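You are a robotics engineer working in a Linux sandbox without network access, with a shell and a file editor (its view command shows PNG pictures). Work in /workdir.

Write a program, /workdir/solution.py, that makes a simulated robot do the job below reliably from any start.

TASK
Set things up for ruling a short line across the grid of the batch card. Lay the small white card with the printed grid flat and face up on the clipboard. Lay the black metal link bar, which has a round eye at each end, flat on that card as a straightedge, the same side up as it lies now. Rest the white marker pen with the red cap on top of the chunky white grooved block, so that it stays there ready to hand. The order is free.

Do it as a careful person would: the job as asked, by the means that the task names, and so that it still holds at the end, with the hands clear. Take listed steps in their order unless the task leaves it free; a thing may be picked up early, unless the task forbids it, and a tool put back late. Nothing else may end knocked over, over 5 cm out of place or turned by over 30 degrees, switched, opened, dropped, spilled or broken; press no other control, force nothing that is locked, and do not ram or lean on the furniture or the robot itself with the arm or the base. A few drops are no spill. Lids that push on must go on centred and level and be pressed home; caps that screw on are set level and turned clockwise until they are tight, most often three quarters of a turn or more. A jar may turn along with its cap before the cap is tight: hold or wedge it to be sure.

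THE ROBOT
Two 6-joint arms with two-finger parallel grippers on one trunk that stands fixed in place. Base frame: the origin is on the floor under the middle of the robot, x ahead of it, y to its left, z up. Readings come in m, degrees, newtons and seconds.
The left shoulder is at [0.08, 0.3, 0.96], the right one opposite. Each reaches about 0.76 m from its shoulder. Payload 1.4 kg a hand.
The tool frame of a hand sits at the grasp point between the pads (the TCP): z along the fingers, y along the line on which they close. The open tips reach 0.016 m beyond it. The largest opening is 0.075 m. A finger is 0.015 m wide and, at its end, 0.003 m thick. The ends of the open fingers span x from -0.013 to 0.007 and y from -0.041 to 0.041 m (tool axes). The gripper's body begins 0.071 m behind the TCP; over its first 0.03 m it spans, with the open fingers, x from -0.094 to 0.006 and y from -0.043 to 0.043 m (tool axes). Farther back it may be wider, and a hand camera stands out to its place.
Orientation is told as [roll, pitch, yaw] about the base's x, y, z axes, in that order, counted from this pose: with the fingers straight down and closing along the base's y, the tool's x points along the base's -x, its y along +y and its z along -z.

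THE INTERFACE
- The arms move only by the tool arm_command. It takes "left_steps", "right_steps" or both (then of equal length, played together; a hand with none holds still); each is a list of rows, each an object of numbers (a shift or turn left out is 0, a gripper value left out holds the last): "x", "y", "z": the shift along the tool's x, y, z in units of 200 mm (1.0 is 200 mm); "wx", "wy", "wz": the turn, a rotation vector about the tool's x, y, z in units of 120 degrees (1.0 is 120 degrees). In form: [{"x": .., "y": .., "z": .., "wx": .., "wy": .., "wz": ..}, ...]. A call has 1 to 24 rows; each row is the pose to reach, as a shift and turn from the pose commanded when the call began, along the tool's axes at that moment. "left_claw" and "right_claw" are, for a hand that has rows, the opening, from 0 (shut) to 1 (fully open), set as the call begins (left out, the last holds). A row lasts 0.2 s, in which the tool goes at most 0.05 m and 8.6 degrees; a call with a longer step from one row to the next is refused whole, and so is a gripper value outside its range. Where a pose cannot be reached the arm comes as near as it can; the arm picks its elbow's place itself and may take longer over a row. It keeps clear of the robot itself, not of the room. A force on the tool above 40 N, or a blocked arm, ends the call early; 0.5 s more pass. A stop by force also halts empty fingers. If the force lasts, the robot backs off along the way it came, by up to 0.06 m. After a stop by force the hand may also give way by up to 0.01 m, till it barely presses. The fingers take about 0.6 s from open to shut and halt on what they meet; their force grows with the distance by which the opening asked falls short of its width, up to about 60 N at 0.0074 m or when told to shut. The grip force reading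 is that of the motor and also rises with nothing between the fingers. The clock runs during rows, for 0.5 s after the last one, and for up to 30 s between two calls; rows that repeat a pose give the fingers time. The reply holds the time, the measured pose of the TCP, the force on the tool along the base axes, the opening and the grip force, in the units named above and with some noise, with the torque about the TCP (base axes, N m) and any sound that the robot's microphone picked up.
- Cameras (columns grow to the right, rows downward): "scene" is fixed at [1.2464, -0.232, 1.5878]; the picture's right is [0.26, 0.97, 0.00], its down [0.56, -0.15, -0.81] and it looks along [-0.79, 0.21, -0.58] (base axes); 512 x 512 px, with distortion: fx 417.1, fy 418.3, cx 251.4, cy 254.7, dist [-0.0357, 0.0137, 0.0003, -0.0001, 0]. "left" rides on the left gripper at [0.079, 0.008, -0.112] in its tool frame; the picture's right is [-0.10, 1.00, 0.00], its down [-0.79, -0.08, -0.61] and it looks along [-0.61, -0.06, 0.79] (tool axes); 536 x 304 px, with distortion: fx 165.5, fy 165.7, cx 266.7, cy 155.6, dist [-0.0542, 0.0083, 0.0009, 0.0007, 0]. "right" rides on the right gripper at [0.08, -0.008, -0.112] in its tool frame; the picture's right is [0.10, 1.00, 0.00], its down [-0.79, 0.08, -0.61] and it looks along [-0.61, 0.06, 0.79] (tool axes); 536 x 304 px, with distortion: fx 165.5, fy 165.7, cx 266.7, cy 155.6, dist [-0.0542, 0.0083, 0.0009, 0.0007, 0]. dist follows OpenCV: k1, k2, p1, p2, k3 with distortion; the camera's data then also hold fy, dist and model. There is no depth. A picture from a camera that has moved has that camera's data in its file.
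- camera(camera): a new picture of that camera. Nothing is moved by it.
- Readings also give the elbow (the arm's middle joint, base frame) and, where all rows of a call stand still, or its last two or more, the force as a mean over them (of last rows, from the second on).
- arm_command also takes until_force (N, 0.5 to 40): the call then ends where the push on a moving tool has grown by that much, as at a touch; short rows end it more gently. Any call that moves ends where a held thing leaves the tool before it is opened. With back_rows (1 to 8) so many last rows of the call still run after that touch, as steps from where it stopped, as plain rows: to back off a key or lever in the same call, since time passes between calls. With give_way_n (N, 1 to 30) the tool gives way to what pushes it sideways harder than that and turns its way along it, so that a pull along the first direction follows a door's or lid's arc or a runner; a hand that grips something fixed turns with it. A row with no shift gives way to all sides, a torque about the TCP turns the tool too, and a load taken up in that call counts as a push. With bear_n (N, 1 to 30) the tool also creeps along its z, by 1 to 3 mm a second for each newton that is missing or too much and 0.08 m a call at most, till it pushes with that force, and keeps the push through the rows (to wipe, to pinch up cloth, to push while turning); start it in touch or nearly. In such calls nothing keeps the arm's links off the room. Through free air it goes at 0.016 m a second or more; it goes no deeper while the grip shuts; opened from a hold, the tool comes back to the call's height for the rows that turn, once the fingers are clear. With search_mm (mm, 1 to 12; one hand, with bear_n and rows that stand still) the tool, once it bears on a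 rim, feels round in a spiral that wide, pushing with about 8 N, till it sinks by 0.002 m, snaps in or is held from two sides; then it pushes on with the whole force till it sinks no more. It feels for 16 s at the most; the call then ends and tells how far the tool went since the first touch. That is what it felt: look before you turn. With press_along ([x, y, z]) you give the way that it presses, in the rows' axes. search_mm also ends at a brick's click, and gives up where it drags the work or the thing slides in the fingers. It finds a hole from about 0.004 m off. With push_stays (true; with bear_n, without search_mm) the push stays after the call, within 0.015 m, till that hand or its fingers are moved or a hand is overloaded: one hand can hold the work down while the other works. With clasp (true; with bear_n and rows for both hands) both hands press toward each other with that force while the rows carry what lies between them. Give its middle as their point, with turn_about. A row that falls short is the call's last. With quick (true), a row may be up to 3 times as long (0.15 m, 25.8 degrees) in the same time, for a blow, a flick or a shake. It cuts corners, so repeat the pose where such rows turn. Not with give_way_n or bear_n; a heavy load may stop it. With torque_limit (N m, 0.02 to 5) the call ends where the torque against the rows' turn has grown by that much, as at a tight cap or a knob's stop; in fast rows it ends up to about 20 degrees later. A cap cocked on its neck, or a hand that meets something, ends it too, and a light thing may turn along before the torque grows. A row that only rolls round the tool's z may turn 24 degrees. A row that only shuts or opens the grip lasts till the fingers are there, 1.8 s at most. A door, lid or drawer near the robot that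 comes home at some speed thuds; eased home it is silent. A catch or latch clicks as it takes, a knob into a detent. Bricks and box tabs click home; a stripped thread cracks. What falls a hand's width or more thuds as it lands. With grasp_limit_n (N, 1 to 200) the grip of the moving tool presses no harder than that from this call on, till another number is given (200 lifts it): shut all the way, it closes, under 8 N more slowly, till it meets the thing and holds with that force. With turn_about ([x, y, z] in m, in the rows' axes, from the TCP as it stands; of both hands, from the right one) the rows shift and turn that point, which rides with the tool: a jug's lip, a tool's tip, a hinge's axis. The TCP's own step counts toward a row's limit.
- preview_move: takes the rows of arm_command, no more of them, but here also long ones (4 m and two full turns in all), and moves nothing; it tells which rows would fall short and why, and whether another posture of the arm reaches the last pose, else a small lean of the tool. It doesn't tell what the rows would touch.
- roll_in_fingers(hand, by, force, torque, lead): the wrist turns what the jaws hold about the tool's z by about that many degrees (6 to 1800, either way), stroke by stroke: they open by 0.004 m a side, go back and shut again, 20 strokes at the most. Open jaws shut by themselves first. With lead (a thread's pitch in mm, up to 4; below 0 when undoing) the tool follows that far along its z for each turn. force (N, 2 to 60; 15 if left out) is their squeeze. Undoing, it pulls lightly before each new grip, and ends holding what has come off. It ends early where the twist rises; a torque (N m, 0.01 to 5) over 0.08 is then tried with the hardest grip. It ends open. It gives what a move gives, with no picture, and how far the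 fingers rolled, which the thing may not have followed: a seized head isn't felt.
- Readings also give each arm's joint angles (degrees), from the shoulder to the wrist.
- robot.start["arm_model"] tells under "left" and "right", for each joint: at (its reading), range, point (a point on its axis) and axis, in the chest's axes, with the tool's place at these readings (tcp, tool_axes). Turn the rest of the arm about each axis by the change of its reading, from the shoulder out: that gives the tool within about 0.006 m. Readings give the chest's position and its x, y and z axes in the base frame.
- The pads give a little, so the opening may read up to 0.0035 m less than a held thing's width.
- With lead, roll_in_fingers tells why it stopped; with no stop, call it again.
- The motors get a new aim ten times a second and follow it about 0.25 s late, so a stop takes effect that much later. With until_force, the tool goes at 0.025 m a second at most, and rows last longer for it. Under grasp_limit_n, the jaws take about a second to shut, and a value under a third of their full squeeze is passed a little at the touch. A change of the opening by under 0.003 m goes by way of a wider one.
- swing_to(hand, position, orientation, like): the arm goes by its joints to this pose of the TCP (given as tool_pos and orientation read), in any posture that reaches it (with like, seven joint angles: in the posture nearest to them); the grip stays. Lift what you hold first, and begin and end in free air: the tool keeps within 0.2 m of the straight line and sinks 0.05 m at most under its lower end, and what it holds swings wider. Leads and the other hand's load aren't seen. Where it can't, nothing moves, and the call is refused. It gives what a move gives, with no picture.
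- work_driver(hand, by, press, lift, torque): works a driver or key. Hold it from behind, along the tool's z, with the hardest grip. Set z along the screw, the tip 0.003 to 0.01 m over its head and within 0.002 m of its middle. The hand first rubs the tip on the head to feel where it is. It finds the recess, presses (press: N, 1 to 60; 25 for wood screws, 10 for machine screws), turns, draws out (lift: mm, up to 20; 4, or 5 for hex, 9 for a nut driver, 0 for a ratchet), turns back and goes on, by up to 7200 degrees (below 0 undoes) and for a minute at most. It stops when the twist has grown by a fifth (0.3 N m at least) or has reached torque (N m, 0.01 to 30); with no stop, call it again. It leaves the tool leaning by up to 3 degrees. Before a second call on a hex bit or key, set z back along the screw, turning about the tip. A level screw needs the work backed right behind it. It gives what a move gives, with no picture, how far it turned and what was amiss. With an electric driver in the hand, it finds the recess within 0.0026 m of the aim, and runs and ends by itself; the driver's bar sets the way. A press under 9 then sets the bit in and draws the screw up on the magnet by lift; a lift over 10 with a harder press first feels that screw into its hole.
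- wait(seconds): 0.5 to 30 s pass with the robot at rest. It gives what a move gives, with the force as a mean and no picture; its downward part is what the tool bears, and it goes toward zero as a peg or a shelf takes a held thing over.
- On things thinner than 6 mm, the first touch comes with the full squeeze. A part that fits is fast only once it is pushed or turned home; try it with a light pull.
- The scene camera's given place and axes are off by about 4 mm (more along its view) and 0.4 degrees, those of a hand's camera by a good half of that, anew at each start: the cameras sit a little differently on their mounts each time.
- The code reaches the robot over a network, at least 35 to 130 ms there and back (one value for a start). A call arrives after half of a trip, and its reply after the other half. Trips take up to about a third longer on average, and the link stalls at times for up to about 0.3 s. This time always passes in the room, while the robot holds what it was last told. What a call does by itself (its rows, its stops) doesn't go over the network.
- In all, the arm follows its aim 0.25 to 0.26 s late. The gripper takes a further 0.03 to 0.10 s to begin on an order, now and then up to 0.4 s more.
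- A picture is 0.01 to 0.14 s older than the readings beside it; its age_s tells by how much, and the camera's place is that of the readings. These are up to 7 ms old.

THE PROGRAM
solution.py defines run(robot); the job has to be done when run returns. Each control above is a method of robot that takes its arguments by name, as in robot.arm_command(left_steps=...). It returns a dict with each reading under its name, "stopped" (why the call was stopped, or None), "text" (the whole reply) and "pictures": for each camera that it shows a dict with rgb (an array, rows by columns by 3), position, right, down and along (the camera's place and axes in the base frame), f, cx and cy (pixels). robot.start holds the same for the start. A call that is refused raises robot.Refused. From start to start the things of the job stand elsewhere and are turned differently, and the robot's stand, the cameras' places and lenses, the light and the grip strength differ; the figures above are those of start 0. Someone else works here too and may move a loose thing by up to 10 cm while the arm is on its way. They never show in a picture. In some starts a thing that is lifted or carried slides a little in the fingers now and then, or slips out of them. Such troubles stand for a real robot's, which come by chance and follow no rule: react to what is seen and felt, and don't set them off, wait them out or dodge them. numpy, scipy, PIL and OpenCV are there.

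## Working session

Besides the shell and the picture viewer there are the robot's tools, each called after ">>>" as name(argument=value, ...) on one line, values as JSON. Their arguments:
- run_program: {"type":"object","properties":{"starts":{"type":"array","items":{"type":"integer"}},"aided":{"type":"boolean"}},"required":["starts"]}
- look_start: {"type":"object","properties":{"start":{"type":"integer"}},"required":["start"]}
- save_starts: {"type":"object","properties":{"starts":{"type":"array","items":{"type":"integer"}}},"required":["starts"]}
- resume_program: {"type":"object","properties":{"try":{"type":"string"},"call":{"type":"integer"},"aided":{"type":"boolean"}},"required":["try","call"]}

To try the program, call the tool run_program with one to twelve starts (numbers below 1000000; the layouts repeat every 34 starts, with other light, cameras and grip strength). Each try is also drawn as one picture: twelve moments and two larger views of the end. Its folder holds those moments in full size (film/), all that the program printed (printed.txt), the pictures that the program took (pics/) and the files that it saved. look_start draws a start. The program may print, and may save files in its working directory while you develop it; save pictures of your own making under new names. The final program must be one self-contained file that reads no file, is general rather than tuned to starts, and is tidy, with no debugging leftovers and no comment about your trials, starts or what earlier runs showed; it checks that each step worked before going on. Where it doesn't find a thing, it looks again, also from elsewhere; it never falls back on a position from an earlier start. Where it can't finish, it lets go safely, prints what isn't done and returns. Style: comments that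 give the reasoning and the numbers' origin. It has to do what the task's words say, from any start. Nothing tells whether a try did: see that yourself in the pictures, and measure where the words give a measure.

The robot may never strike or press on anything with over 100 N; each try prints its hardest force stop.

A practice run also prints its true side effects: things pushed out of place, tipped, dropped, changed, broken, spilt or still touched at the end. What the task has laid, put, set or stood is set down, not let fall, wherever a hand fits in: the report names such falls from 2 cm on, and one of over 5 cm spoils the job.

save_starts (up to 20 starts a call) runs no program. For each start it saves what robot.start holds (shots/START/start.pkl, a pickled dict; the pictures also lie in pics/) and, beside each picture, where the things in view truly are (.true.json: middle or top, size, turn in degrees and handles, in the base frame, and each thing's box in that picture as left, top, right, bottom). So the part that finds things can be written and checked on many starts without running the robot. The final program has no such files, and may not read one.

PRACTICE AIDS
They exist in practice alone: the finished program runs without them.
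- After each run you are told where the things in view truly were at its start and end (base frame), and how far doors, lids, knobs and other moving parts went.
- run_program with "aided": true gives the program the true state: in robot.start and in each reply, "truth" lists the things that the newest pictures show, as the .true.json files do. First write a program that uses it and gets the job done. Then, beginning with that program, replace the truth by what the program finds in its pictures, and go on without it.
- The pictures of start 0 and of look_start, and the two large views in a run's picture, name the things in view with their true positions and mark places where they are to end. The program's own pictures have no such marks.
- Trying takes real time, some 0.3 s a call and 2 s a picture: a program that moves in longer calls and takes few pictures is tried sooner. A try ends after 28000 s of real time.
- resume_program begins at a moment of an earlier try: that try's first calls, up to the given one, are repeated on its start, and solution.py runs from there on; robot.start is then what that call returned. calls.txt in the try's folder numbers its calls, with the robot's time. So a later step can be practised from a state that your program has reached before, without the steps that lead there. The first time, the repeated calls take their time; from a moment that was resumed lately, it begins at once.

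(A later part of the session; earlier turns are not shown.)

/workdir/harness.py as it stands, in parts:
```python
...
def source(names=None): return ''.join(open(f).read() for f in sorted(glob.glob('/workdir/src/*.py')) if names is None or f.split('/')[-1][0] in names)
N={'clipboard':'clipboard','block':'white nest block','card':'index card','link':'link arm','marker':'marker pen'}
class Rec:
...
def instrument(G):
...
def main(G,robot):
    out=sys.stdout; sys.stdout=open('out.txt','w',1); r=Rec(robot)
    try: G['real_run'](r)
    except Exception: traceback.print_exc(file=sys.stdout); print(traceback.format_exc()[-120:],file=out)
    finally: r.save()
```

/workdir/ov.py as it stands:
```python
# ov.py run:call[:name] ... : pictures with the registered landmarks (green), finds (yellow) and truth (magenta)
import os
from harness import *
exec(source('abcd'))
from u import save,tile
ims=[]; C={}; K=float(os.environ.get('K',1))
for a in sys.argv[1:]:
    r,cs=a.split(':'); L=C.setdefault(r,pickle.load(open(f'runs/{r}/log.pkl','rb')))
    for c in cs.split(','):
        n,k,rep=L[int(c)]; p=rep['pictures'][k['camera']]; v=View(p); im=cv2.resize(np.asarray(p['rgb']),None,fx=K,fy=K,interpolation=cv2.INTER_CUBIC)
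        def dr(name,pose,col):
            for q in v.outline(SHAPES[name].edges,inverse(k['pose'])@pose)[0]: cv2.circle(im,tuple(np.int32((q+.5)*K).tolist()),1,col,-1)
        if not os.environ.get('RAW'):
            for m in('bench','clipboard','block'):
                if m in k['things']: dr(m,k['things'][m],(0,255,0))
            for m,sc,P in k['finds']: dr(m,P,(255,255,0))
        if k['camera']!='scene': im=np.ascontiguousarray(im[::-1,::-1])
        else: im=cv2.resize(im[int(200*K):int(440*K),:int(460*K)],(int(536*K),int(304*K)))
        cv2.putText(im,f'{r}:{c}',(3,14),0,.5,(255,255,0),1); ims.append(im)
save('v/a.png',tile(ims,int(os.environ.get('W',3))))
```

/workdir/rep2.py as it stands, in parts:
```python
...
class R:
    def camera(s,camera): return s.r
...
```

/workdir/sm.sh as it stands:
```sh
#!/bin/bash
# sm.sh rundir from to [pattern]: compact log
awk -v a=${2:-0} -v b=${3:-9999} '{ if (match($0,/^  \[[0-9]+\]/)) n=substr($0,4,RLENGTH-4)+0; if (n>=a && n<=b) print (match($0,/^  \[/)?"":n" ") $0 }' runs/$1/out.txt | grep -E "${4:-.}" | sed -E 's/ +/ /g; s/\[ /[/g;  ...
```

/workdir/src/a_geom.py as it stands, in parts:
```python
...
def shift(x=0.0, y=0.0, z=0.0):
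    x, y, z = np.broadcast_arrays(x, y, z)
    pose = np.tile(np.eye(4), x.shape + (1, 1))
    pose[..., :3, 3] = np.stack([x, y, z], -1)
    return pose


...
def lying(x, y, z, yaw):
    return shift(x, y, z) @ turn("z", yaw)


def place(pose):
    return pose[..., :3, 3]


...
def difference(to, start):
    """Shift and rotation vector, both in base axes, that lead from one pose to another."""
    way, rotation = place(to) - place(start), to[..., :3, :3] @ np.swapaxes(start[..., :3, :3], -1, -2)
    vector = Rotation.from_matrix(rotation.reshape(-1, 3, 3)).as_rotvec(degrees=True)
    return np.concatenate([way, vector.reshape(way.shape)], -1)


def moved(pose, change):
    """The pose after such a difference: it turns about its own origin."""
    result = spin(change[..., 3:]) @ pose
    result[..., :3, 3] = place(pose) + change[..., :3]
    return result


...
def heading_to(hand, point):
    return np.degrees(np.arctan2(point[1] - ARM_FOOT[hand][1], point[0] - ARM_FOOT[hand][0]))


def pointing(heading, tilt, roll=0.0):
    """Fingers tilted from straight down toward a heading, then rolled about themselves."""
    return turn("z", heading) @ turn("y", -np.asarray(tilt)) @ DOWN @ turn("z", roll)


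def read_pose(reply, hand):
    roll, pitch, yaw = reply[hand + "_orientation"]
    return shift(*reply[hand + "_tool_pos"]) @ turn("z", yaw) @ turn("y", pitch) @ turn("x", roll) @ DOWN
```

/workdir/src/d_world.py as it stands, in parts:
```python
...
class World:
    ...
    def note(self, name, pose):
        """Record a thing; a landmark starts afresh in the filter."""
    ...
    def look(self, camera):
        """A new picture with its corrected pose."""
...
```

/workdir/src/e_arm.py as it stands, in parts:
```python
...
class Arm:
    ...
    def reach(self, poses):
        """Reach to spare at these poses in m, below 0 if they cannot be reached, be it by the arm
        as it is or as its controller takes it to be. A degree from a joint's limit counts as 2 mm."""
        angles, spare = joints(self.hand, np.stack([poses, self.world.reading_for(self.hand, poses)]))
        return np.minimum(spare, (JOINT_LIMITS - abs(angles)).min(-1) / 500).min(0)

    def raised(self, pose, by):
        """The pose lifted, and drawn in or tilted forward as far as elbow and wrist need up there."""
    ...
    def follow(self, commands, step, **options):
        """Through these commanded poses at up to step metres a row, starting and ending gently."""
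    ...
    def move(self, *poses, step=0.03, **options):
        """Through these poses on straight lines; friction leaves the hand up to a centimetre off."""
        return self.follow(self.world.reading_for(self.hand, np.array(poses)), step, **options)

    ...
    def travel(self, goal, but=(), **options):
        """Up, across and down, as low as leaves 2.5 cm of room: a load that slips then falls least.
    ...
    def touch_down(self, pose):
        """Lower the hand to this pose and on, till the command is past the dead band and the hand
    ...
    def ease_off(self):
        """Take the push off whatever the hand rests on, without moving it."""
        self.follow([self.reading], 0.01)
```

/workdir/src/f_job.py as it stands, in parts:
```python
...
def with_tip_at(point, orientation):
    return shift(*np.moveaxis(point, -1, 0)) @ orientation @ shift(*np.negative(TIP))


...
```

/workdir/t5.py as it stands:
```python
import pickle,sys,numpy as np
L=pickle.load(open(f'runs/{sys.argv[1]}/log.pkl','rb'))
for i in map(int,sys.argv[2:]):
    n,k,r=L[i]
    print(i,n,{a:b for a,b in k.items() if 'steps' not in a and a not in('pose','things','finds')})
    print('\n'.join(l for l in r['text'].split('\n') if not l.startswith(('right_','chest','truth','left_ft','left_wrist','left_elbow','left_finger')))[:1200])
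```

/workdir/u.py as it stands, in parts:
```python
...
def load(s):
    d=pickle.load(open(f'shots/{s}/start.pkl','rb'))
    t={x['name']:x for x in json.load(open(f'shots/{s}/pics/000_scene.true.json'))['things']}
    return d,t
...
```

```bash
cd /workdir && ./sm.sh 017_start14 42 126 | grep -v "look right" | cut -c1-140; RAW=1 K=1.3 W=3 python3 ov.py 017_start14:81,84,118,121,296,303
```

```text
42 spot card ok 0.90 [546 -342 900] 141 err [-0 0] -0
42 spot clipboard ok 0.71 [636 -18 900] 2 err [0 -5] -0
42 pinch 0 78 90 10 0 goal [604 10 904] 151.0
 [43] 69s carry_card/pinch_card/grip n4 [505 -343 993] lead [0 0 5] 0 F [-2 0 -2] w 0 38 
 [44] 74s pinch_card/travel/move n21 [443 -332 969] lead [-2 0 -1] 0 F [0 0 2] w 55 0 
 [47] 77s carry_card/pinch_card/move n3 [444 -333 909] lead [-3 1 -1] 0 F [-1 0 4] w 55 0 
 [50] 80s pinch_card/settle/nudge n1 [441 -332 908] lead [-2 1 -0] 0 F [0 -1 3] w 55 0 
 [51] 82s carry_card/pinch_card/nudge n7 [477 -331 909] lead [1 0 -3] 0 F [-3 0 2] w 55 0 
 [54] 85s carry_card/pinch_card/take/grip n4 [482 -331 919] lead [-3 1 -12] 2 F [0 -2 0] w 1 54 
 [55] 88s carry_card/pinch_card/move n10 [529 -332 969] lead [2 0 2] 0 F [-4 2 -1] w 1 55 
 [56] 92s bring_over/travel/move n14 [541 10 979] lead [0 1 -2] 0 F [0 1 0] w 1 54 
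58 TRUE card=[0.611, 0.008, 0.956] y149 t18
58 spot clipboard ok 0.47 [638 3 900] 1 err [2 16] -1
 [59] 96s carry_card/nudge n9 [543 32 947] lead [-1 2 -1] 0 F [-3 -3 2] w 1 54 
61 TRUE card=[0.612, 0.033, 0.925] y150 t17
 [62] 100s attempt/carry_card/grip n4 [545 32 947] lead [-1 3 -2] 0 F [0 0 0] w 12 0 
 [63] 104s carry_card/nudge n14 [550 38 931] lead [1 0 -4] 0 F [-6 -3 0] w 30 0 
65 TRUE card=[0.614, 0.035, 0.911] y148 t5
 [66] 108s carry_card/nudge n7 [519 28 930] lead [-4 -0 3] 0 F [8 5 -2] w 30 0 
68 TRUE card=[0.613, 0.033, 0.906] y150 t0
 [69] 111s carry_card/move n3 [520 25 966] lead [-0 1 12] 1 F [-1 0 -2] w 30 0 
 [70] 115s look_at/travel/move n18 [546 12 1002] lead [0 -0 -3] 0 F [-12 -8 -5] w 75 0 
72 spot card ok 0.75 [617 40 904] 150 err [4 7] -0
72 spot clipboard ok 0.62 [636 -5 900] 2 err [1 7] 0
 [73] 119s slide_card/travel/move n5 [577 29 953] lead [3 0 -5] 0 F [-8 -4 -1] w 2 0 
75 spot card ok 0.70 [617 39 904] 150 err [4 6] -0
 [76] 123s slide_card/touch_down n7 [586 31 926] lead [0 -0 -7] 0 F [0 2 2] w 2 0 
 [77] 124s slide_card/touch_down n1 [589 33 924] lead [-4 -3 -10] 1 F [4 3 3] w 2 0 
 [78] 125s slide_card/touch_down n1 [592 35 924] lead [-9 -6 -15] 3 F [7 6 3] w 2 0 
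 [79] 126s attempt/slide_card n5 [580 20 924] lead [-9 -7 -15] 3 F [8 6 4] w 2 0 
81 spot card ok 0.58 [620 39 904] 148 err [6 5] -2
 [82] 130s attempt/slide_card n5 [565 3 920] lead [-10 -7 -12] 3 F [5 3 2] w 2 0 
84 spot card NO 0.41 [626 30 904] 146 err [13 -2] -4
 [85] 134s slide_card/ease_off n3 [567 4 921] lead [-0 -0 -1] 0 F [2 2 0] w 2 0 
 [86] 135s slide_card/move n5 [566 4 950] lead [0 -0 9] 1 F [-3 -2 -3] w 2 0 
 [87] 137s look_at/travel/move n3 [563 20 990] lead [-2 -0 8] 0 F [-2 -1 -2] w 74 0 
89 spot card ok 0.74 [617 42 904] 150 err [3 9] -0
89 spot clipboard ok 0.58 [636 -7 900] 2 err [1 5] 0
 [90] 141s slide_card/travel/move n7 [597 41 950] lead [2 0 -3] 0 F [-7 -4 -2] w 1 0 
92 spot card ok 0.72 [617 40 904] 150 err [3 7] -0
 [93] 145s slide_card/touch_down n7 [602 42 923] lead [-0 -1 -6] 0 F [0 0 2] w 1 0 
 [94] 146s slide_card/touch_down n1 [606 44 923] lead [-6 -4 -10] 2 F [8 5 3] w 1 0 
 [95] 147s slide_card/touch_down n1 [607 44 923] lead [-8 -6 -15] 3 F [10 8 3] w 1 0 
 [96] 148s attempt/slide_card n5 [595 26 922] lead [-9 -7 -14] 3 F [5 4 2] w 1 0 
98 spot card ok 0.51 [619 34 904] 150 err [6 2] 0
 [99] 152s attempt/slide_card n5 [581 11 921] lead [-9 -7 -14] 3 F [4 3 3] w 1 0 
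101 spot card ok 0.48 [617 35 904] 152 err [5 4] 2
 [102] 156s attempt/slide_card n5 [567 -1 919] lead [-9 -7 -12] 2 F [4 5 1] w 1 0 
104 spot card NO 0.39 [622 36 904] 152 err [11 6] 2
 [105] 159s slide_card/ease_off n3 [567 -1 920] lead [0 -0 -0] 0 F [-4 -2 0] w 1 0 
 [106] 161s slide_card/move n5 [567 -1 946] lead [0 0 12] 1 F [1 0 -2] w 1 0 
 [107] 163s look_at/travel/move n5 [557 13 1001] lead [-0 1 -2] 0 F [-3 -1 -1] w 74 0 
109 spot card ok 0.76 [614 38 904] 150 err [3 8] -0
109 spot clipboard ok 0.58 [634 -10 900] 3 err [-1 2] 1
 [110] 167s slide_card/travel/move n7 [576 39 955] lead [-1 1 -6] 0 F [-3 -2 0] w 1 0 
112 spot card ok 0.76 [613 37 904] 150 err [2 7] -0
 [113] 171s slide_card/touch_down n7 [576 41 923] lead [-2 1 -5] 0 F [1 1 1] w 1 0 
 [114] 172s slide_card/touch_down n1 [579 43 923] lead [-6 -1 -9] 1 F [5 3 4] w 1 0 
 [115] 173s slide_card/touch_down n1 [581 44 922] lead [-9 -4 -13] 2 F [6 3 2] w 1 0 
 [116] 174s attempt/slide_card n5 [571 30 922] lead [-9 -7 -13] 3 F [9 7 4] w 1 0 
118 TRUE card=[0.614, 0.032, 0.906] y150 t0
118 spot card ok 0.52 [619 33 904] 150 err [5 1] 0
 [119] 178s attempt/slide_card n5 [556 14 921] lead [-10 -8 -12] 3 F [8 5 3] w 1 0 
121 TRUE card=[0.612, 0.031, 0.913] y150 t14
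121 spot card NO 0.29 [625 41 904] 136 err [13 10] -14 tilt 14 z 0.913
 [122] 182s slide_card/ease_off n3 [557 14 922] lead [-1 -0 -1] 0 F [-1 0 -1] w 1 0 
 [123] 183s slide_card/move n5 [558 14 952] lead [-0 -0 9] 1 F [-1 -1 -2] w 1 0 
 [124] 185s look_at/travel/move n3 [559 14 987] lead [0 -0 12] 1 F [6 4 0] w 74 0 
126 TRUE card=[0.613, 0.032, 0.906] y150 t0
126 spot card ok 0.74 [616 37 904] 151 err [3 5] 1
126 spot clipboard ok 0.62 [635 -9 900] 2 err [0 3] 0
```

View /workdir/v/a.png

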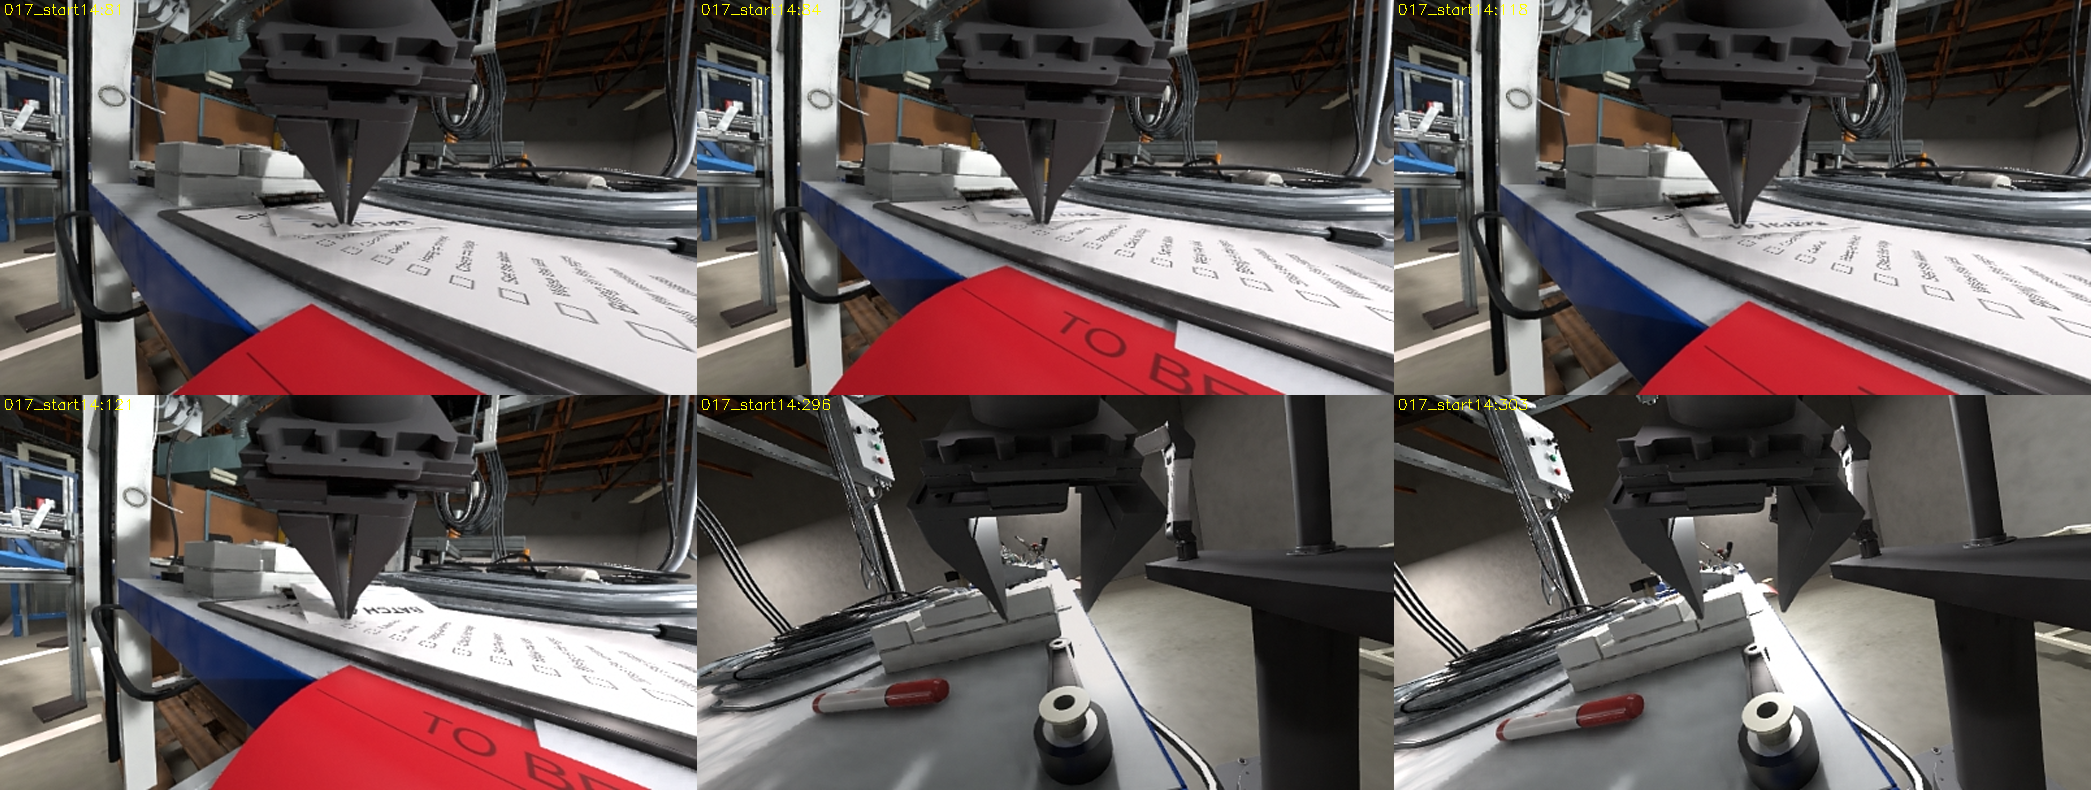

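```bash
cd /workdir && ls runs/017_start8/film | head -20; python3 t5.py 017_start8 130; RAW=1 K=1.5 W=2 python3 ov.py 017_start8:127,135
```

```text
00_0s.png
01_8s.png
02_28s.png
03_52s.png
04_72s.png
05_97s.png
06_118s.png
07_149s.png
08_177s.png
09_223s.png
10_250s.png
11_315s.png
130 arm_command {}
time_s: 218.8
left_tool_pos: [0.6134, 0.1989, 1.0095]
left_orientation: [-3.1, -40.8, -16.7]
left_width: 0.0002
left_joint angles: [8.3, 42.2, 0.0, 46.7, 50.9, 81.4, -6.4]
left joints allow a turn about the tool's z of: [110.0, -120.0]
heard: thud
stopped in row 10 (left hand): the held thing left the tool; the commanded pose is now the measured one
```

View /workdir/runs/017_start8/film.png

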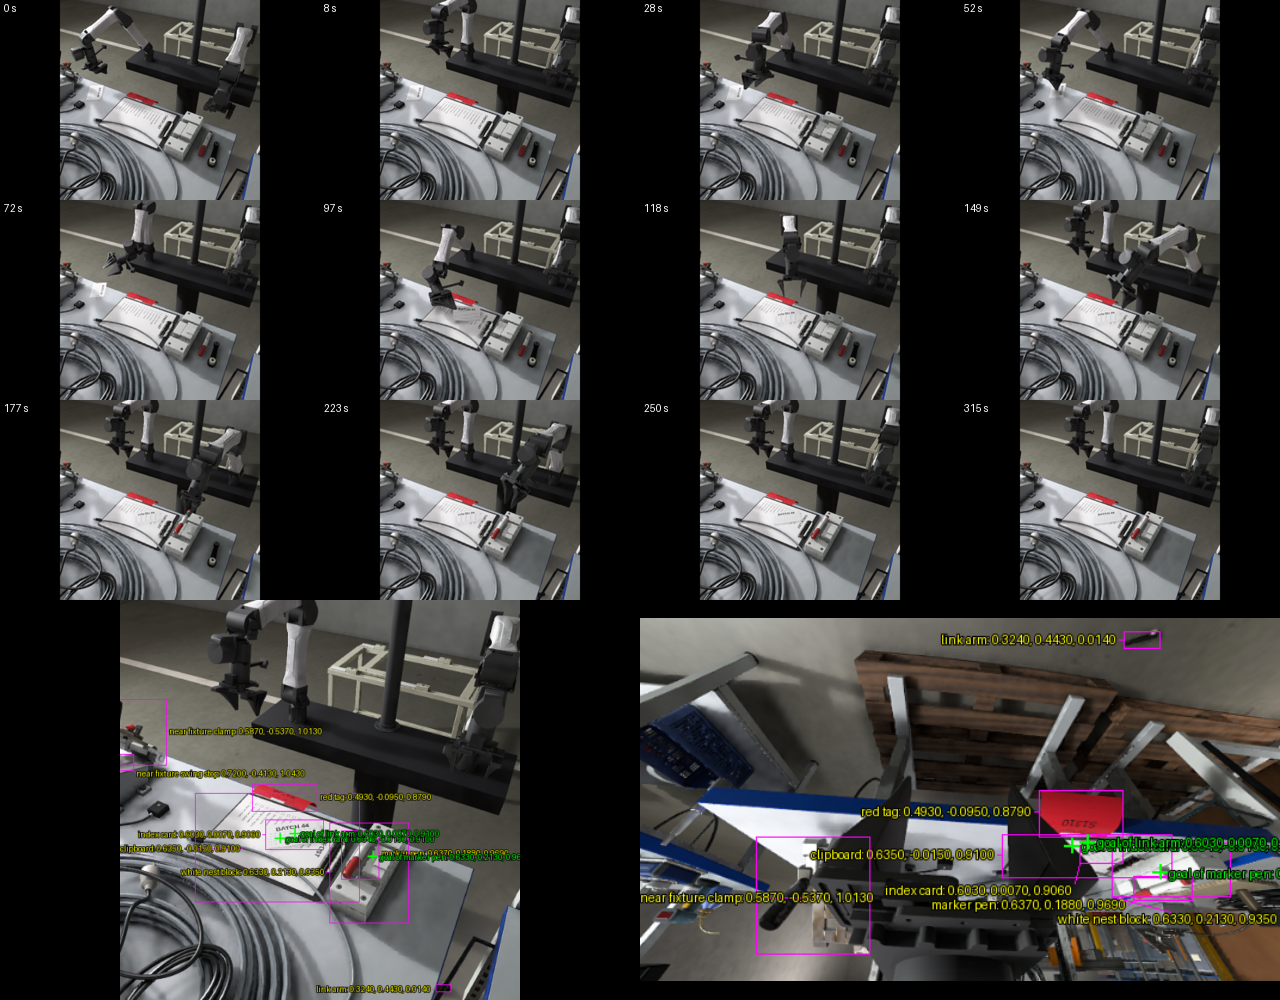

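```bash
cd /workdir && python3 -c "
import pickle
L=pickle.load(open('runs/017_start8/log.pkl','rb'))
for i in range(127,134): print(i,[(t['centre'],t['yaw'],t['tilt']) for t in L[i][2].get('truth',[]) if t['name']=='link arm'])
pickle.dump([(n,{a:b for a,b in k.items() if n=='arm_command'}) for n,k,r in L],open('v/calls.pkl','wb'))
"; grep -n -E "^ *(128|129|130)\b" runs/017_start8/calls.txt | cut -c1-100
cat > solution.py <<'E'
import sys; sys.path.insert(0,'/workdir')
from harness import *
exec(source('a'))
def run(robot):
    C=pickle.load(open('/workdir/v/calls.pkl','rb')); rows=C[130][1]['left_steps']; K=("x","y","z","wx","wy","wz"); S=np.repeat([.2,120],3)
    P=moved(np.eye(4),np.array([[r[k] for k in K] for r in rows])*S); cur=np.eye(4)
    def show():
        r=robot.camera(camera='scene'); robot.camera(camera='left'); print([(t['centre'],t['yaw'],t['tilt']) for t in r['truth'] if t['name']=='link arm'])
    show()
    for a,b in((0,5),(5,7),(7,9),(9,11),(11,19)):
        r=robot.arm_command(left_steps=[dict(zip(K,x)) for x in (difference(inverse(cur)@P[a:b],np.eye(4))/S).tolist()]); cur=P[b-1]
        print(b,r['time_s'],r['left_tool_pos'],r['left_width'],r['stopped']); show()
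        if r['stopped']: break
E
```

```text
127 [([0.653, 0.348, 0.907], 5.0, 0)]
128 [([0.653, 0.348, 0.907], 5.0, 0)]
129 [([0.645, 0.348, 0.924], 6.0, 4)]
130 [([0.291, 0.489, 0.109], -166.0, 97)]
131 [([0.324, 0.443, 0.014], 115.0, 90)]
132 [([0.324, 0.443, 0.014], 115.0, 90)]
133 [([0.324, 0.443, 0.014], 115.0, 90)]
128:128 213.7 s arm_command
129:129 216.0 s arm_command
130:130 218.8 s arm_command
```

>>> resume_program(try="017_start8", call=129, aided=true)

```text
start 8: the program ran to its end; ended at 219 s after 5 calls; force stops 0; side effects: link tipped; picture: runs/018_start8/film.png
truly, at the start (base frame, m): index card middle [0.575, -0.338, 0.901], turned 32.0 degrees; clipboard middle [0.636, -0.013, 0.91], turned 2.0 degrees; link arm middle [0.653, 0.348, 0.907], turned 5.0 degrees; marker pen middle [0.62, 0.3, 0.909], turned 0.0 degrees; white nest block middle [0.633, 0.212, 0.935], turned -2.0 degrees; near fixture clamp middle [0.587, -0.537, 1.013], turned to 31.0 degrees (shut 0.0, open 95.0); black link arm bush middle [0.696, 0.352, 0.92], slid to 0.0 (shut 0.0, open 0.01); near fixture swing stop middle [0.72, -0.413, 1.043], turned to -90.0 degrees (shut -90.0, open 0.0); red tag middle [0.493, -0.095, 0.879], turned 0.0 degrees; sensor lead middle [0.781, -0.5, 0.931]; thin grey lead middle [0.794, 0.127, 0.906]
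truly, at the end (base frame, m): index card middle [0.603, 0.007, 0.906], turned 129.0 degrees; clipboard middle [0.635, -0.015, 0.91], turned 2.0 degrees; link arm middle [0.575, 0.346, 0.914], turned 30.0 degrees; marker pen middle [0.637, 0.188, 0.969], turned -2.0 degrees; white nest block middle [0.633, 0.213, 0.935], turned -2.0 degrees; black link arm bush middle [0.607, 0.378, 0.917], slid to 0.0 (shut 0.0, open 0.01); thin grey lead middle [0.793, 0.125, 0.906]; red tag middle [0.493, -0.095, 0.879], turned 0.0 degrees; near fixture clamp middle [0.587, -0.537, 1.013], turned to 31.0 degrees (shut 0.0, open 95.0); second plywood jig middle [0.849, 0.67, 0.961], turned 0.0 degrees; near fixture swing stop middle [0.72, -0.413, 1.043], turned to -90.0 degrees (shut -90.0, open 0.0); second sensor bracket middle [0.805, 0.729, 1.003], turned 0.0 degrees
truly, parts that move: near fixture clamp turns from 0 (shut) to 95 (open) degrees: 31 at the start, 31 to 31 on the way, 31 at the end; black link arm bush slides from 0 (shut) to 10 (open) mm: 0 at the start, 0 to 0 on the way, 0 at the end; near fixture swing stop turns from -90 (shut) to 0 (open) degrees: -90 at the start, -90 to -90 on the way, -90 at the end
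[([0.645, 0.348, 0.924], 6.0, 4)]
5 218.6 [0.6228, 0.3344, 1.0019] 0.0 stopped in row 5 (left hand): the held thing left the tool; the commanded pose is now the measured one
[([0.575, 0.346, 0.914], 30.0, 90)]
```

```bash
cd /workdir && cat > solution.py <<'E'
import sys; sys.path.insert(0,'/workdir')
from harness import *
exec(source('a'))
def run(robot):
    K=("x","y","z","wx","wy","wz"); S=np.repeat([.2,120],3)
    P=read_pose(robot.start,'left'); up=P[2,:3]
    for i in range(16):
        r=robot.arm_command(left_steps=[dict(zip(K,(up*.006/.2).tolist()))])
        print(r['time_s'],r['left_tool_pos'][2],r['left_width'],r['left_finger_force'],[(t['centre'],t['yaw'],t['tilt']) for t in r['truth'] if t['name']=='link arm'],(r['stopped'] or '')[:50])
        if r['stopped']: break
E
python3 -c "
import cv2,glob
f=sorted(glob.glob('runs/018_start8/pics/*left.png'))[0]; a=cv2.imread(f)[::-1,::-1][40:260,130:400]
import pickle,numpy as np
L=pickle.load(open('runs/017_start8/log.pkl','rb')); b=L[127][2]['pictures']['left']['rgb'][::-1,::-1,::-1][40:260,130:400]
cv2.imwrite('v/a.png',np.uint8(255*(cv2.resize(np.hstack([b,a]),None,fx=3,fy=3,interpolation=cv2.INTER_CUBIC)/255)**.6))"
```

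```text
(no output)
```

>>> resume_program(try="017_start8", call=129, aided=true)

```text
start 8: the program ran to its end; ended at 224 s after 9 calls; force stops 0; side effects: link tipped; picture: runs/019_start8/film.png
truly, at the start (base frame, m): index card middle [0.575, -0.338, 0.901], turned 32.0 degrees; clipboard middle [0.636, -0.013, 0.91], turned 2.0 degrees; link arm middle [0.653, 0.348, 0.907], turned 5.0 degrees; marker pen middle [0.62, 0.3, 0.909], turned 0.0 degrees; white nest block middle [0.633, 0.212, 0.935], turned -2.0 degrees; near fixture clamp middle [0.587, -0.537, 1.013], turned to 31.0 degrees (shut 0.0, open 95.0); black link arm bush middle [0.696, 0.352, 0.92], slid to 0.0 (shut 0.0, open 0.01); near fixture swing stop middle [0.72, -0.413, 1.043], turned to -90.0 degrees (shut -90.0, open 0.0); red tag middle [0.493, -0.095, 0.879], turned 0.0 degrees; sensor lead middle [0.781, -0.5, 0.931]; thin grey lead middle [0.794, 0.127, 0.906]
truly, at the end (base frame, m): index card middle [0.603, 0.007, 0.906], turned 129.0 degrees; clipboard middle [0.635, -0.015, 0.91], turned 2.0 degrees; link arm middle [0.617, 0.286, 0.914], turned -3.0 degrees; marker pen middle [0.637, 0.188, 0.969], turned -2.0 degrees; white nest block middle [0.633, 0.213, 0.935], turned -2.0 degrees; black link arm bush middle [0.66, 0.297, 0.917], slid to 0.0 (shut 0.0, open 0.01); thin grey lead middle [0.793, 0.125, 0.906]; red tag middle [0.493, -0.095, 0.879], turned 0.0 degrees; near fixture clamp middle [0.587, -0.537, 1.013], turned to 31.0 degrees (shut 0.0, open 95.0); second plywood jig middle [0.849, 0.67, 0.961], turned 0.0 degrees; second sensor bracket middle [0.805, 0.729, 1.003], turned 0.0 degrees; near fixture swing stop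 middle [0.72, -0.413, 1.043], turned to -90.0 degrees (shut -90.0, open 0.0)
truly, parts that move: near fixture clamp turns from 0 (shut) to 95 (open) degrees: 31 at the start, 31 to 31 on the way, 31 at the end; black link arm bush slides from 0 (shut) to 10 (open) mm: 0 at the start, 0 to 0 on the way, 0 at the end; near fixture swing stop turns from -90 (shut) to 0 (open) degrees: -90 at the start, -90 to -90 on the way, -90 at the end
216.7 0.9258 0.0188 30.3 [([0.646, 0.348, 0.93], 6.0, 4)] 
217.5 0.9298 0.0188 30.5 [([0.646, 0.348, 0.934], 6.0, 4)] 
218.2 0.9384 0.0188 30.0 [([0.645, 0.348, 0.942], 6.0, 4)] 
219.0 0.9452 0.0188 30.5 [([0.645, 0.348, 0.949], 6.0, 3)] 
219.7 0.9486 0.0188 30.4 [([0.644, 0.348, 0.952], 6.0, 4)] 
220.5 0.9551 0.0188 30.5 [([0.644, 0.348, 0.959], 6.0, 4)] 
221.2 0.9628 0.0188 30.2 [([0.645, 0.348, 0.967], 6.0, 3)] 
222.1 0.9709 0.0188 30.7 [([0.645, 0.348, 0.975], 6.0, 3)] 
224.0 0.9842 0.0 40.5 [([0.617, 0.286, 0.914], -3.0, 90)] stopped in row 1 (left hand): the held thing left
```

View /workdir/v/a.png

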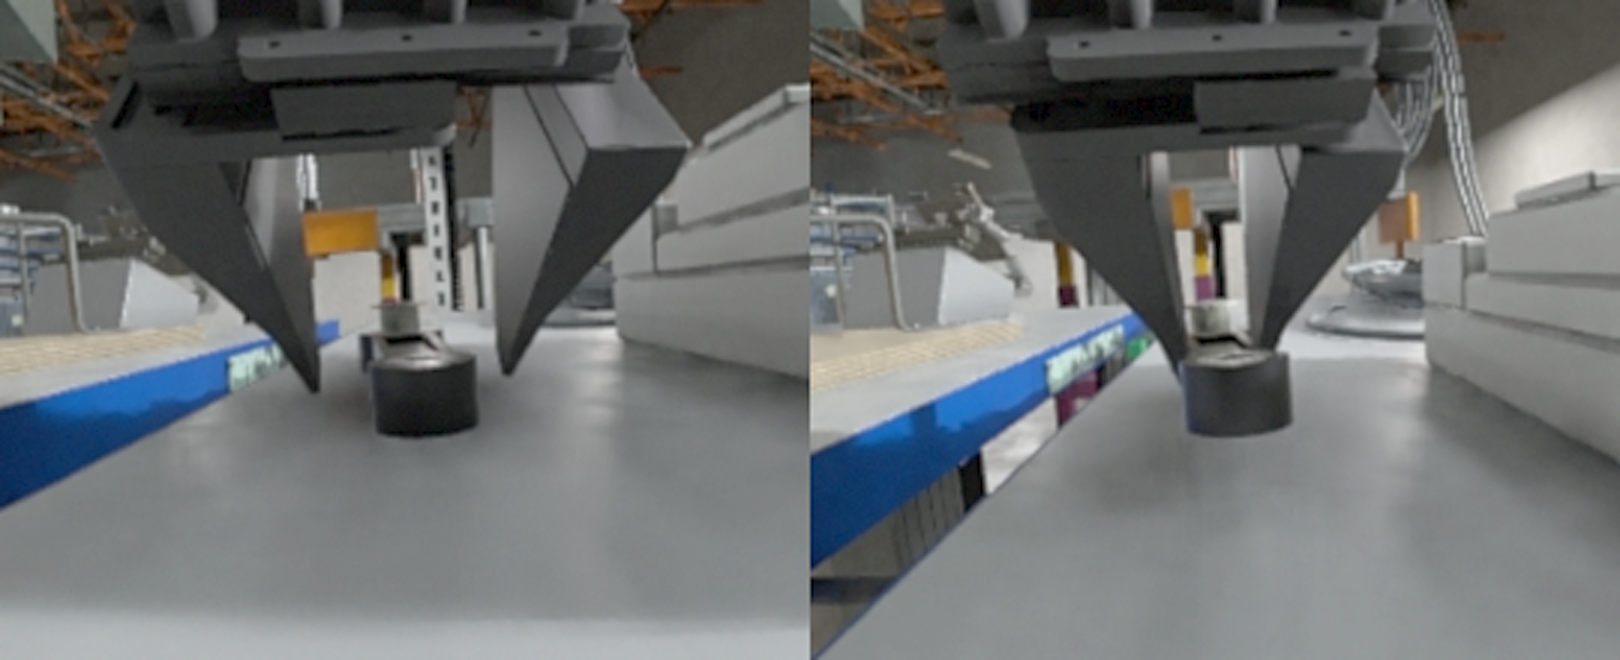

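```bash
cd /workdir && cat devsol.py; cat >> harness.py <<'E'
def restore(G,robot,run,call):
    """world and arms as they were after that call of a run (through the logs of resumed runs too)"""
    import os
    class R:
        def camera(s,camera): return s.r
        def wait(s,seconds): return s.last
    f=f'/workdir/v/st_{run}_{call}.pkl'
    if not os.path.exists(f):
        L=pickle.load(open(f'/workdir/runs/{run}/log.pkl','rb')); rb=R(); rb.last=rb.start=L[0][2]; w=G['World'](rb); cmd={h:G['read_pose'](rb.start,h) for h in('left','right')}
        for n,k,rep in L[:call+1]:
            if n=='arm_command':
                rb.last=w.reply=rep; h='left' if 'left_steps' in k else 'right'; r=k[h+'_steps'][-1]
                cmd[h]=G['read_pose'](rep,h) if rep['stopped'] else cmd[h]@G['moved'](np.eye(4),np.array([r[a] for a in("x","y","z","wx","wy","wz")])*np.repeat([.2,120],3))
            if n=='camera' and 'block' in k['things']:
                if not w.things:
                    for m in('bench','clipboard','block'): w.note(m,k['things'][m])
                rb.r=rep; w.look(k['camera'])
                for m in('card','link','marker'):
                    if m in k['things']: w.things[m]=k['things'][m]
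                for m,sc,p in k['finds']:
                    if sc>.7 and m in('card','link','marker'): w.things[m]=p
        del w.robot; pickle.dump((w.__dict__,cmd),open(f,'wb'))
    d,cmd=pickle.load(open(f,'rb')); w=G['World'].__new__(G['World']); w.__dict__.update(d); w.robot=robot
    arms={h:G['Arm'](w,h) for h in cmd}
    for h in cmd: arms[h].command=cmd[h]
    return w,arms
def resumed(G,robot,run,call,f):
    w,arms=restore(G,None,run,call); instrument(G)
    def go(r): w.robot=r; f(w,arms['left'],arms['right'])
    G['real_run']=go; main(G,robot)
E
cat > solution.py <<'E'
import sys; sys.path.insert(0,'/workdir')
import harness
exec(harness.source())
def exp(world,left,arm):
    def true(): t=[t for t in world.reply['truth'] if t['name']=='index card'][0]; return lying(*t['centre'][:2],.904,t['yaw'])
    def cb(): return np.array([t for t in world.reply['truth'] if t['name']=='clipboard'][0]['centre'][:2])
    sg=1
    for tilt,roll,op,extra in ((45,0,.002,0),(45,0,.002,.012),(32,0,.002,0),(35,80,.02,0),(35,45,.02,0),(35,80,0.002,0),(45,0,.03,0)):
      for way in (np.array([-.012,-.022]),np.array([.012,.022])):
        card=true(); o=pointing(heading_to('right',place(card)),tilt,roll)
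        press=with_tip_at(place(card)+(*-way/2,.0015),o)@shift(y=op/2*np.sign(o[2,1])*(roll>0))
        arm.travel(arm.raised(press,.02),opening=op); arm.touch_down(press)
        if extra: arm.follow([shift(z=-extra)@arm.command],.008)
        a,c,b=arm.pose,true(),cb(); arm.follow([shift(*way)@arm.command],.008)
        print('RES',tilt,roll,op,extra,'reach',round(arm.reach(press)*1000),'hand',place(arm.pose-a)[:2]*1000,'card',place(true()-c)[:2]*1000,'board',(cb()-b)*1000,world.reply['right_ft_force'])
        arm.ease_off(); arm.move(arm.raised(arm.pose,.03))
def run(robot): harness.resumed(globals(),robot,'017_start14',72,exp)
E
python3 -c "
import harness; exec(harness.source()); harness.restore(globals(),None,'017_start14',72)"
```

```text
import sys; sys.path.insert(0,'/workdir')
import harness
open('all.py','w').write(harness.source())
exec(compile(harness.source(),'all.py','exec')); harness.instrument(globals()); real_run=run
def run(robot): harness.main(globals(),robot)
```

>>> resume_program(try="017_start14", call=72, aided=true)

```text
start 14: the program ran to its end; ended at 464 s after 120 calls; force stops 0; side effects: card doesn't lie flat; picture: runs/020_start14/film.png
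truly, at the start (base frame, m): index card middle [0.554, -0.344, 0.901], turned 141.0 degrees; clipboard middle [0.636, -0.013, 0.91], turned 2.0 degrees; link arm middle [0.569, 0.341, 0.907], turned 95.0 degrees; marker pen middle [0.701, 0.311, 0.909], turned 172.0 degrees; white nest block middle [0.645, 0.204, 0.935], turned 0.0 degrees; black link arm bush middle [0.565, 0.384, 0.92], slid to 0.0 (shut 0.0, open 0.01); near fixture clamp middle [0.587, -0.537, 1.013], turned to 31.0 degrees (shut 0.0, open 95.0); near fixture swing stop middle [0.72, -0.413, 1.043], turned to -90.0 degrees (shut -90.0, open 0.0); purple nutrunner bit middle [0.546, -0.85, 0.889], turned to 0.0 degrees (shut 0.0, open 360.0); red tag middle [0.493, -0.095, 0.879], turned 0.0 degrees; sensor lead middle [0.781, -0.5, 0.931]; thin grey lead middle [0.794, 0.115, 0.906]
truly, at the end (base frame, m): index card middle [0.67, 0.066, 0.912], turned 139.0 degrees; clipboard middle [0.666, 0.004, 0.909], turned 0.0 degrees; link arm middle [0.569, 0.341, 0.907], turned 95.0 degrees; marker pen middle [0.701, 0.311, 0.909], turned 172.0 degrees; white nest block middle [0.645, 0.204, 0.935], turned 0.0 degrees; red tag middle [0.493, -0.095, 0.879], turned 0.0 degrees; thin grey lead middle [0.804, 0.113, 0.906]; round sensor connector middle [0.746, -0.204, 0.907], turned 1.0 degrees; black link arm bush middle [0.565, 0.384, 0.92], slid to 0.0 (shut 0.0, open 0.01); white plug middle [0.886, -0.159, 0.951], turned -5.0 degrees
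truly, parts that move: black link arm bush slides from 0 (shut) to 10 (open) mm: 0 at the start, 0 to 0 on the way, 0 at the end; near fixture clamp turns from 0 (shut) to 95 (open) degrees: 31 at the start, 31 to 31 on the way, 31 at the end; near fixture swing stop turns from -90 (shut) to 0 (open) degrees: -90 at the start, -90 to -90 on the way, -90 at the end; purple nutrunner bit turns from 0 (shut) to 360 (open) degrees: 0 at the start, 0 to 0 on the way, 0 at the end
```

```bash
cd /workdir && grep -E "RES|Error" runs/020*/out.txt
```

```text
RES 45 0 0.002 0 reach -6 hand [-12.6 -19.1] card [0. 0.] board [0. 0.] [8.4, 6.3, 3.5]
RES 45 0 0.002 0 reach 14 hand [11.6 16.8] card [0. 0.] board [0. 0.] [-4.5, -2.5, 1.7]
RES 45 0 0.002 0.012 reach -7 hand [  0.1 -11.1] card [0. 0.] board [0. 0.] [10.6, 8.1, 4.5]
RES 45 0 0.002 0.012 reach 5 hand [ 4.2 12.5] card [0. 0.] board [0. 0.] [-2.6, -2.0, 2.5]
RES 32 0 0.002 0 reach -74 hand [ 7.2 -0.8] card [1. 0.] board [0. 0.] [4.6, 3.5, 8.1]
RES 32 0 0.002 0 reach -28 hand [2.7 6.4] card [4. 3.] board [4. 3.] [-2.0, -2.1, 6.9]
RES 35 80 0.02 0 reach -24 hand [ -5.7 -11.6] card [ -9. -10.] board [0. 0.] [5.2, 3.6, 3.7]
RES 35 80 0.02 0 reach -3 hand [3.  7.4] card [6. 4.] board [0. 0.] [0.5, -0.7, 5.3]
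RES 35 45 0.02 0 reach -55 hand [ 0.6 -4.7] card [ 0. -1.] board [0. 0.] [7.2, 4.9, 4.6]
RES 35 45 0.02 0 reach -45 hand [0.9 5.3] card [2. 1.] board [2. 1.] [-3.9, -4.0, 9.8]
RES 35 80 0.002 0 reach -47 hand [ -7.6 -12.2] card [-7. -8.] board [0. 0.] [7.8, 5.3, 3.4]
RES 35 80 0.002 0 reach -23 hand [4.1 8.5] card [5. 5.] board [0. 0.] [1.1, -1.4, 5.4]
RES 45 0 0.03 0 reach -46 hand [-1.8 -9.4] card [3. 2.] board [0. 0.] [4.7, 3.6, 3.3]
RES 45 0 0.03 0 reach -40 hand [ 3.4 10.9] card [7. 3.] board [0. 0.] [-0.2, -0.8, 3.7]
```

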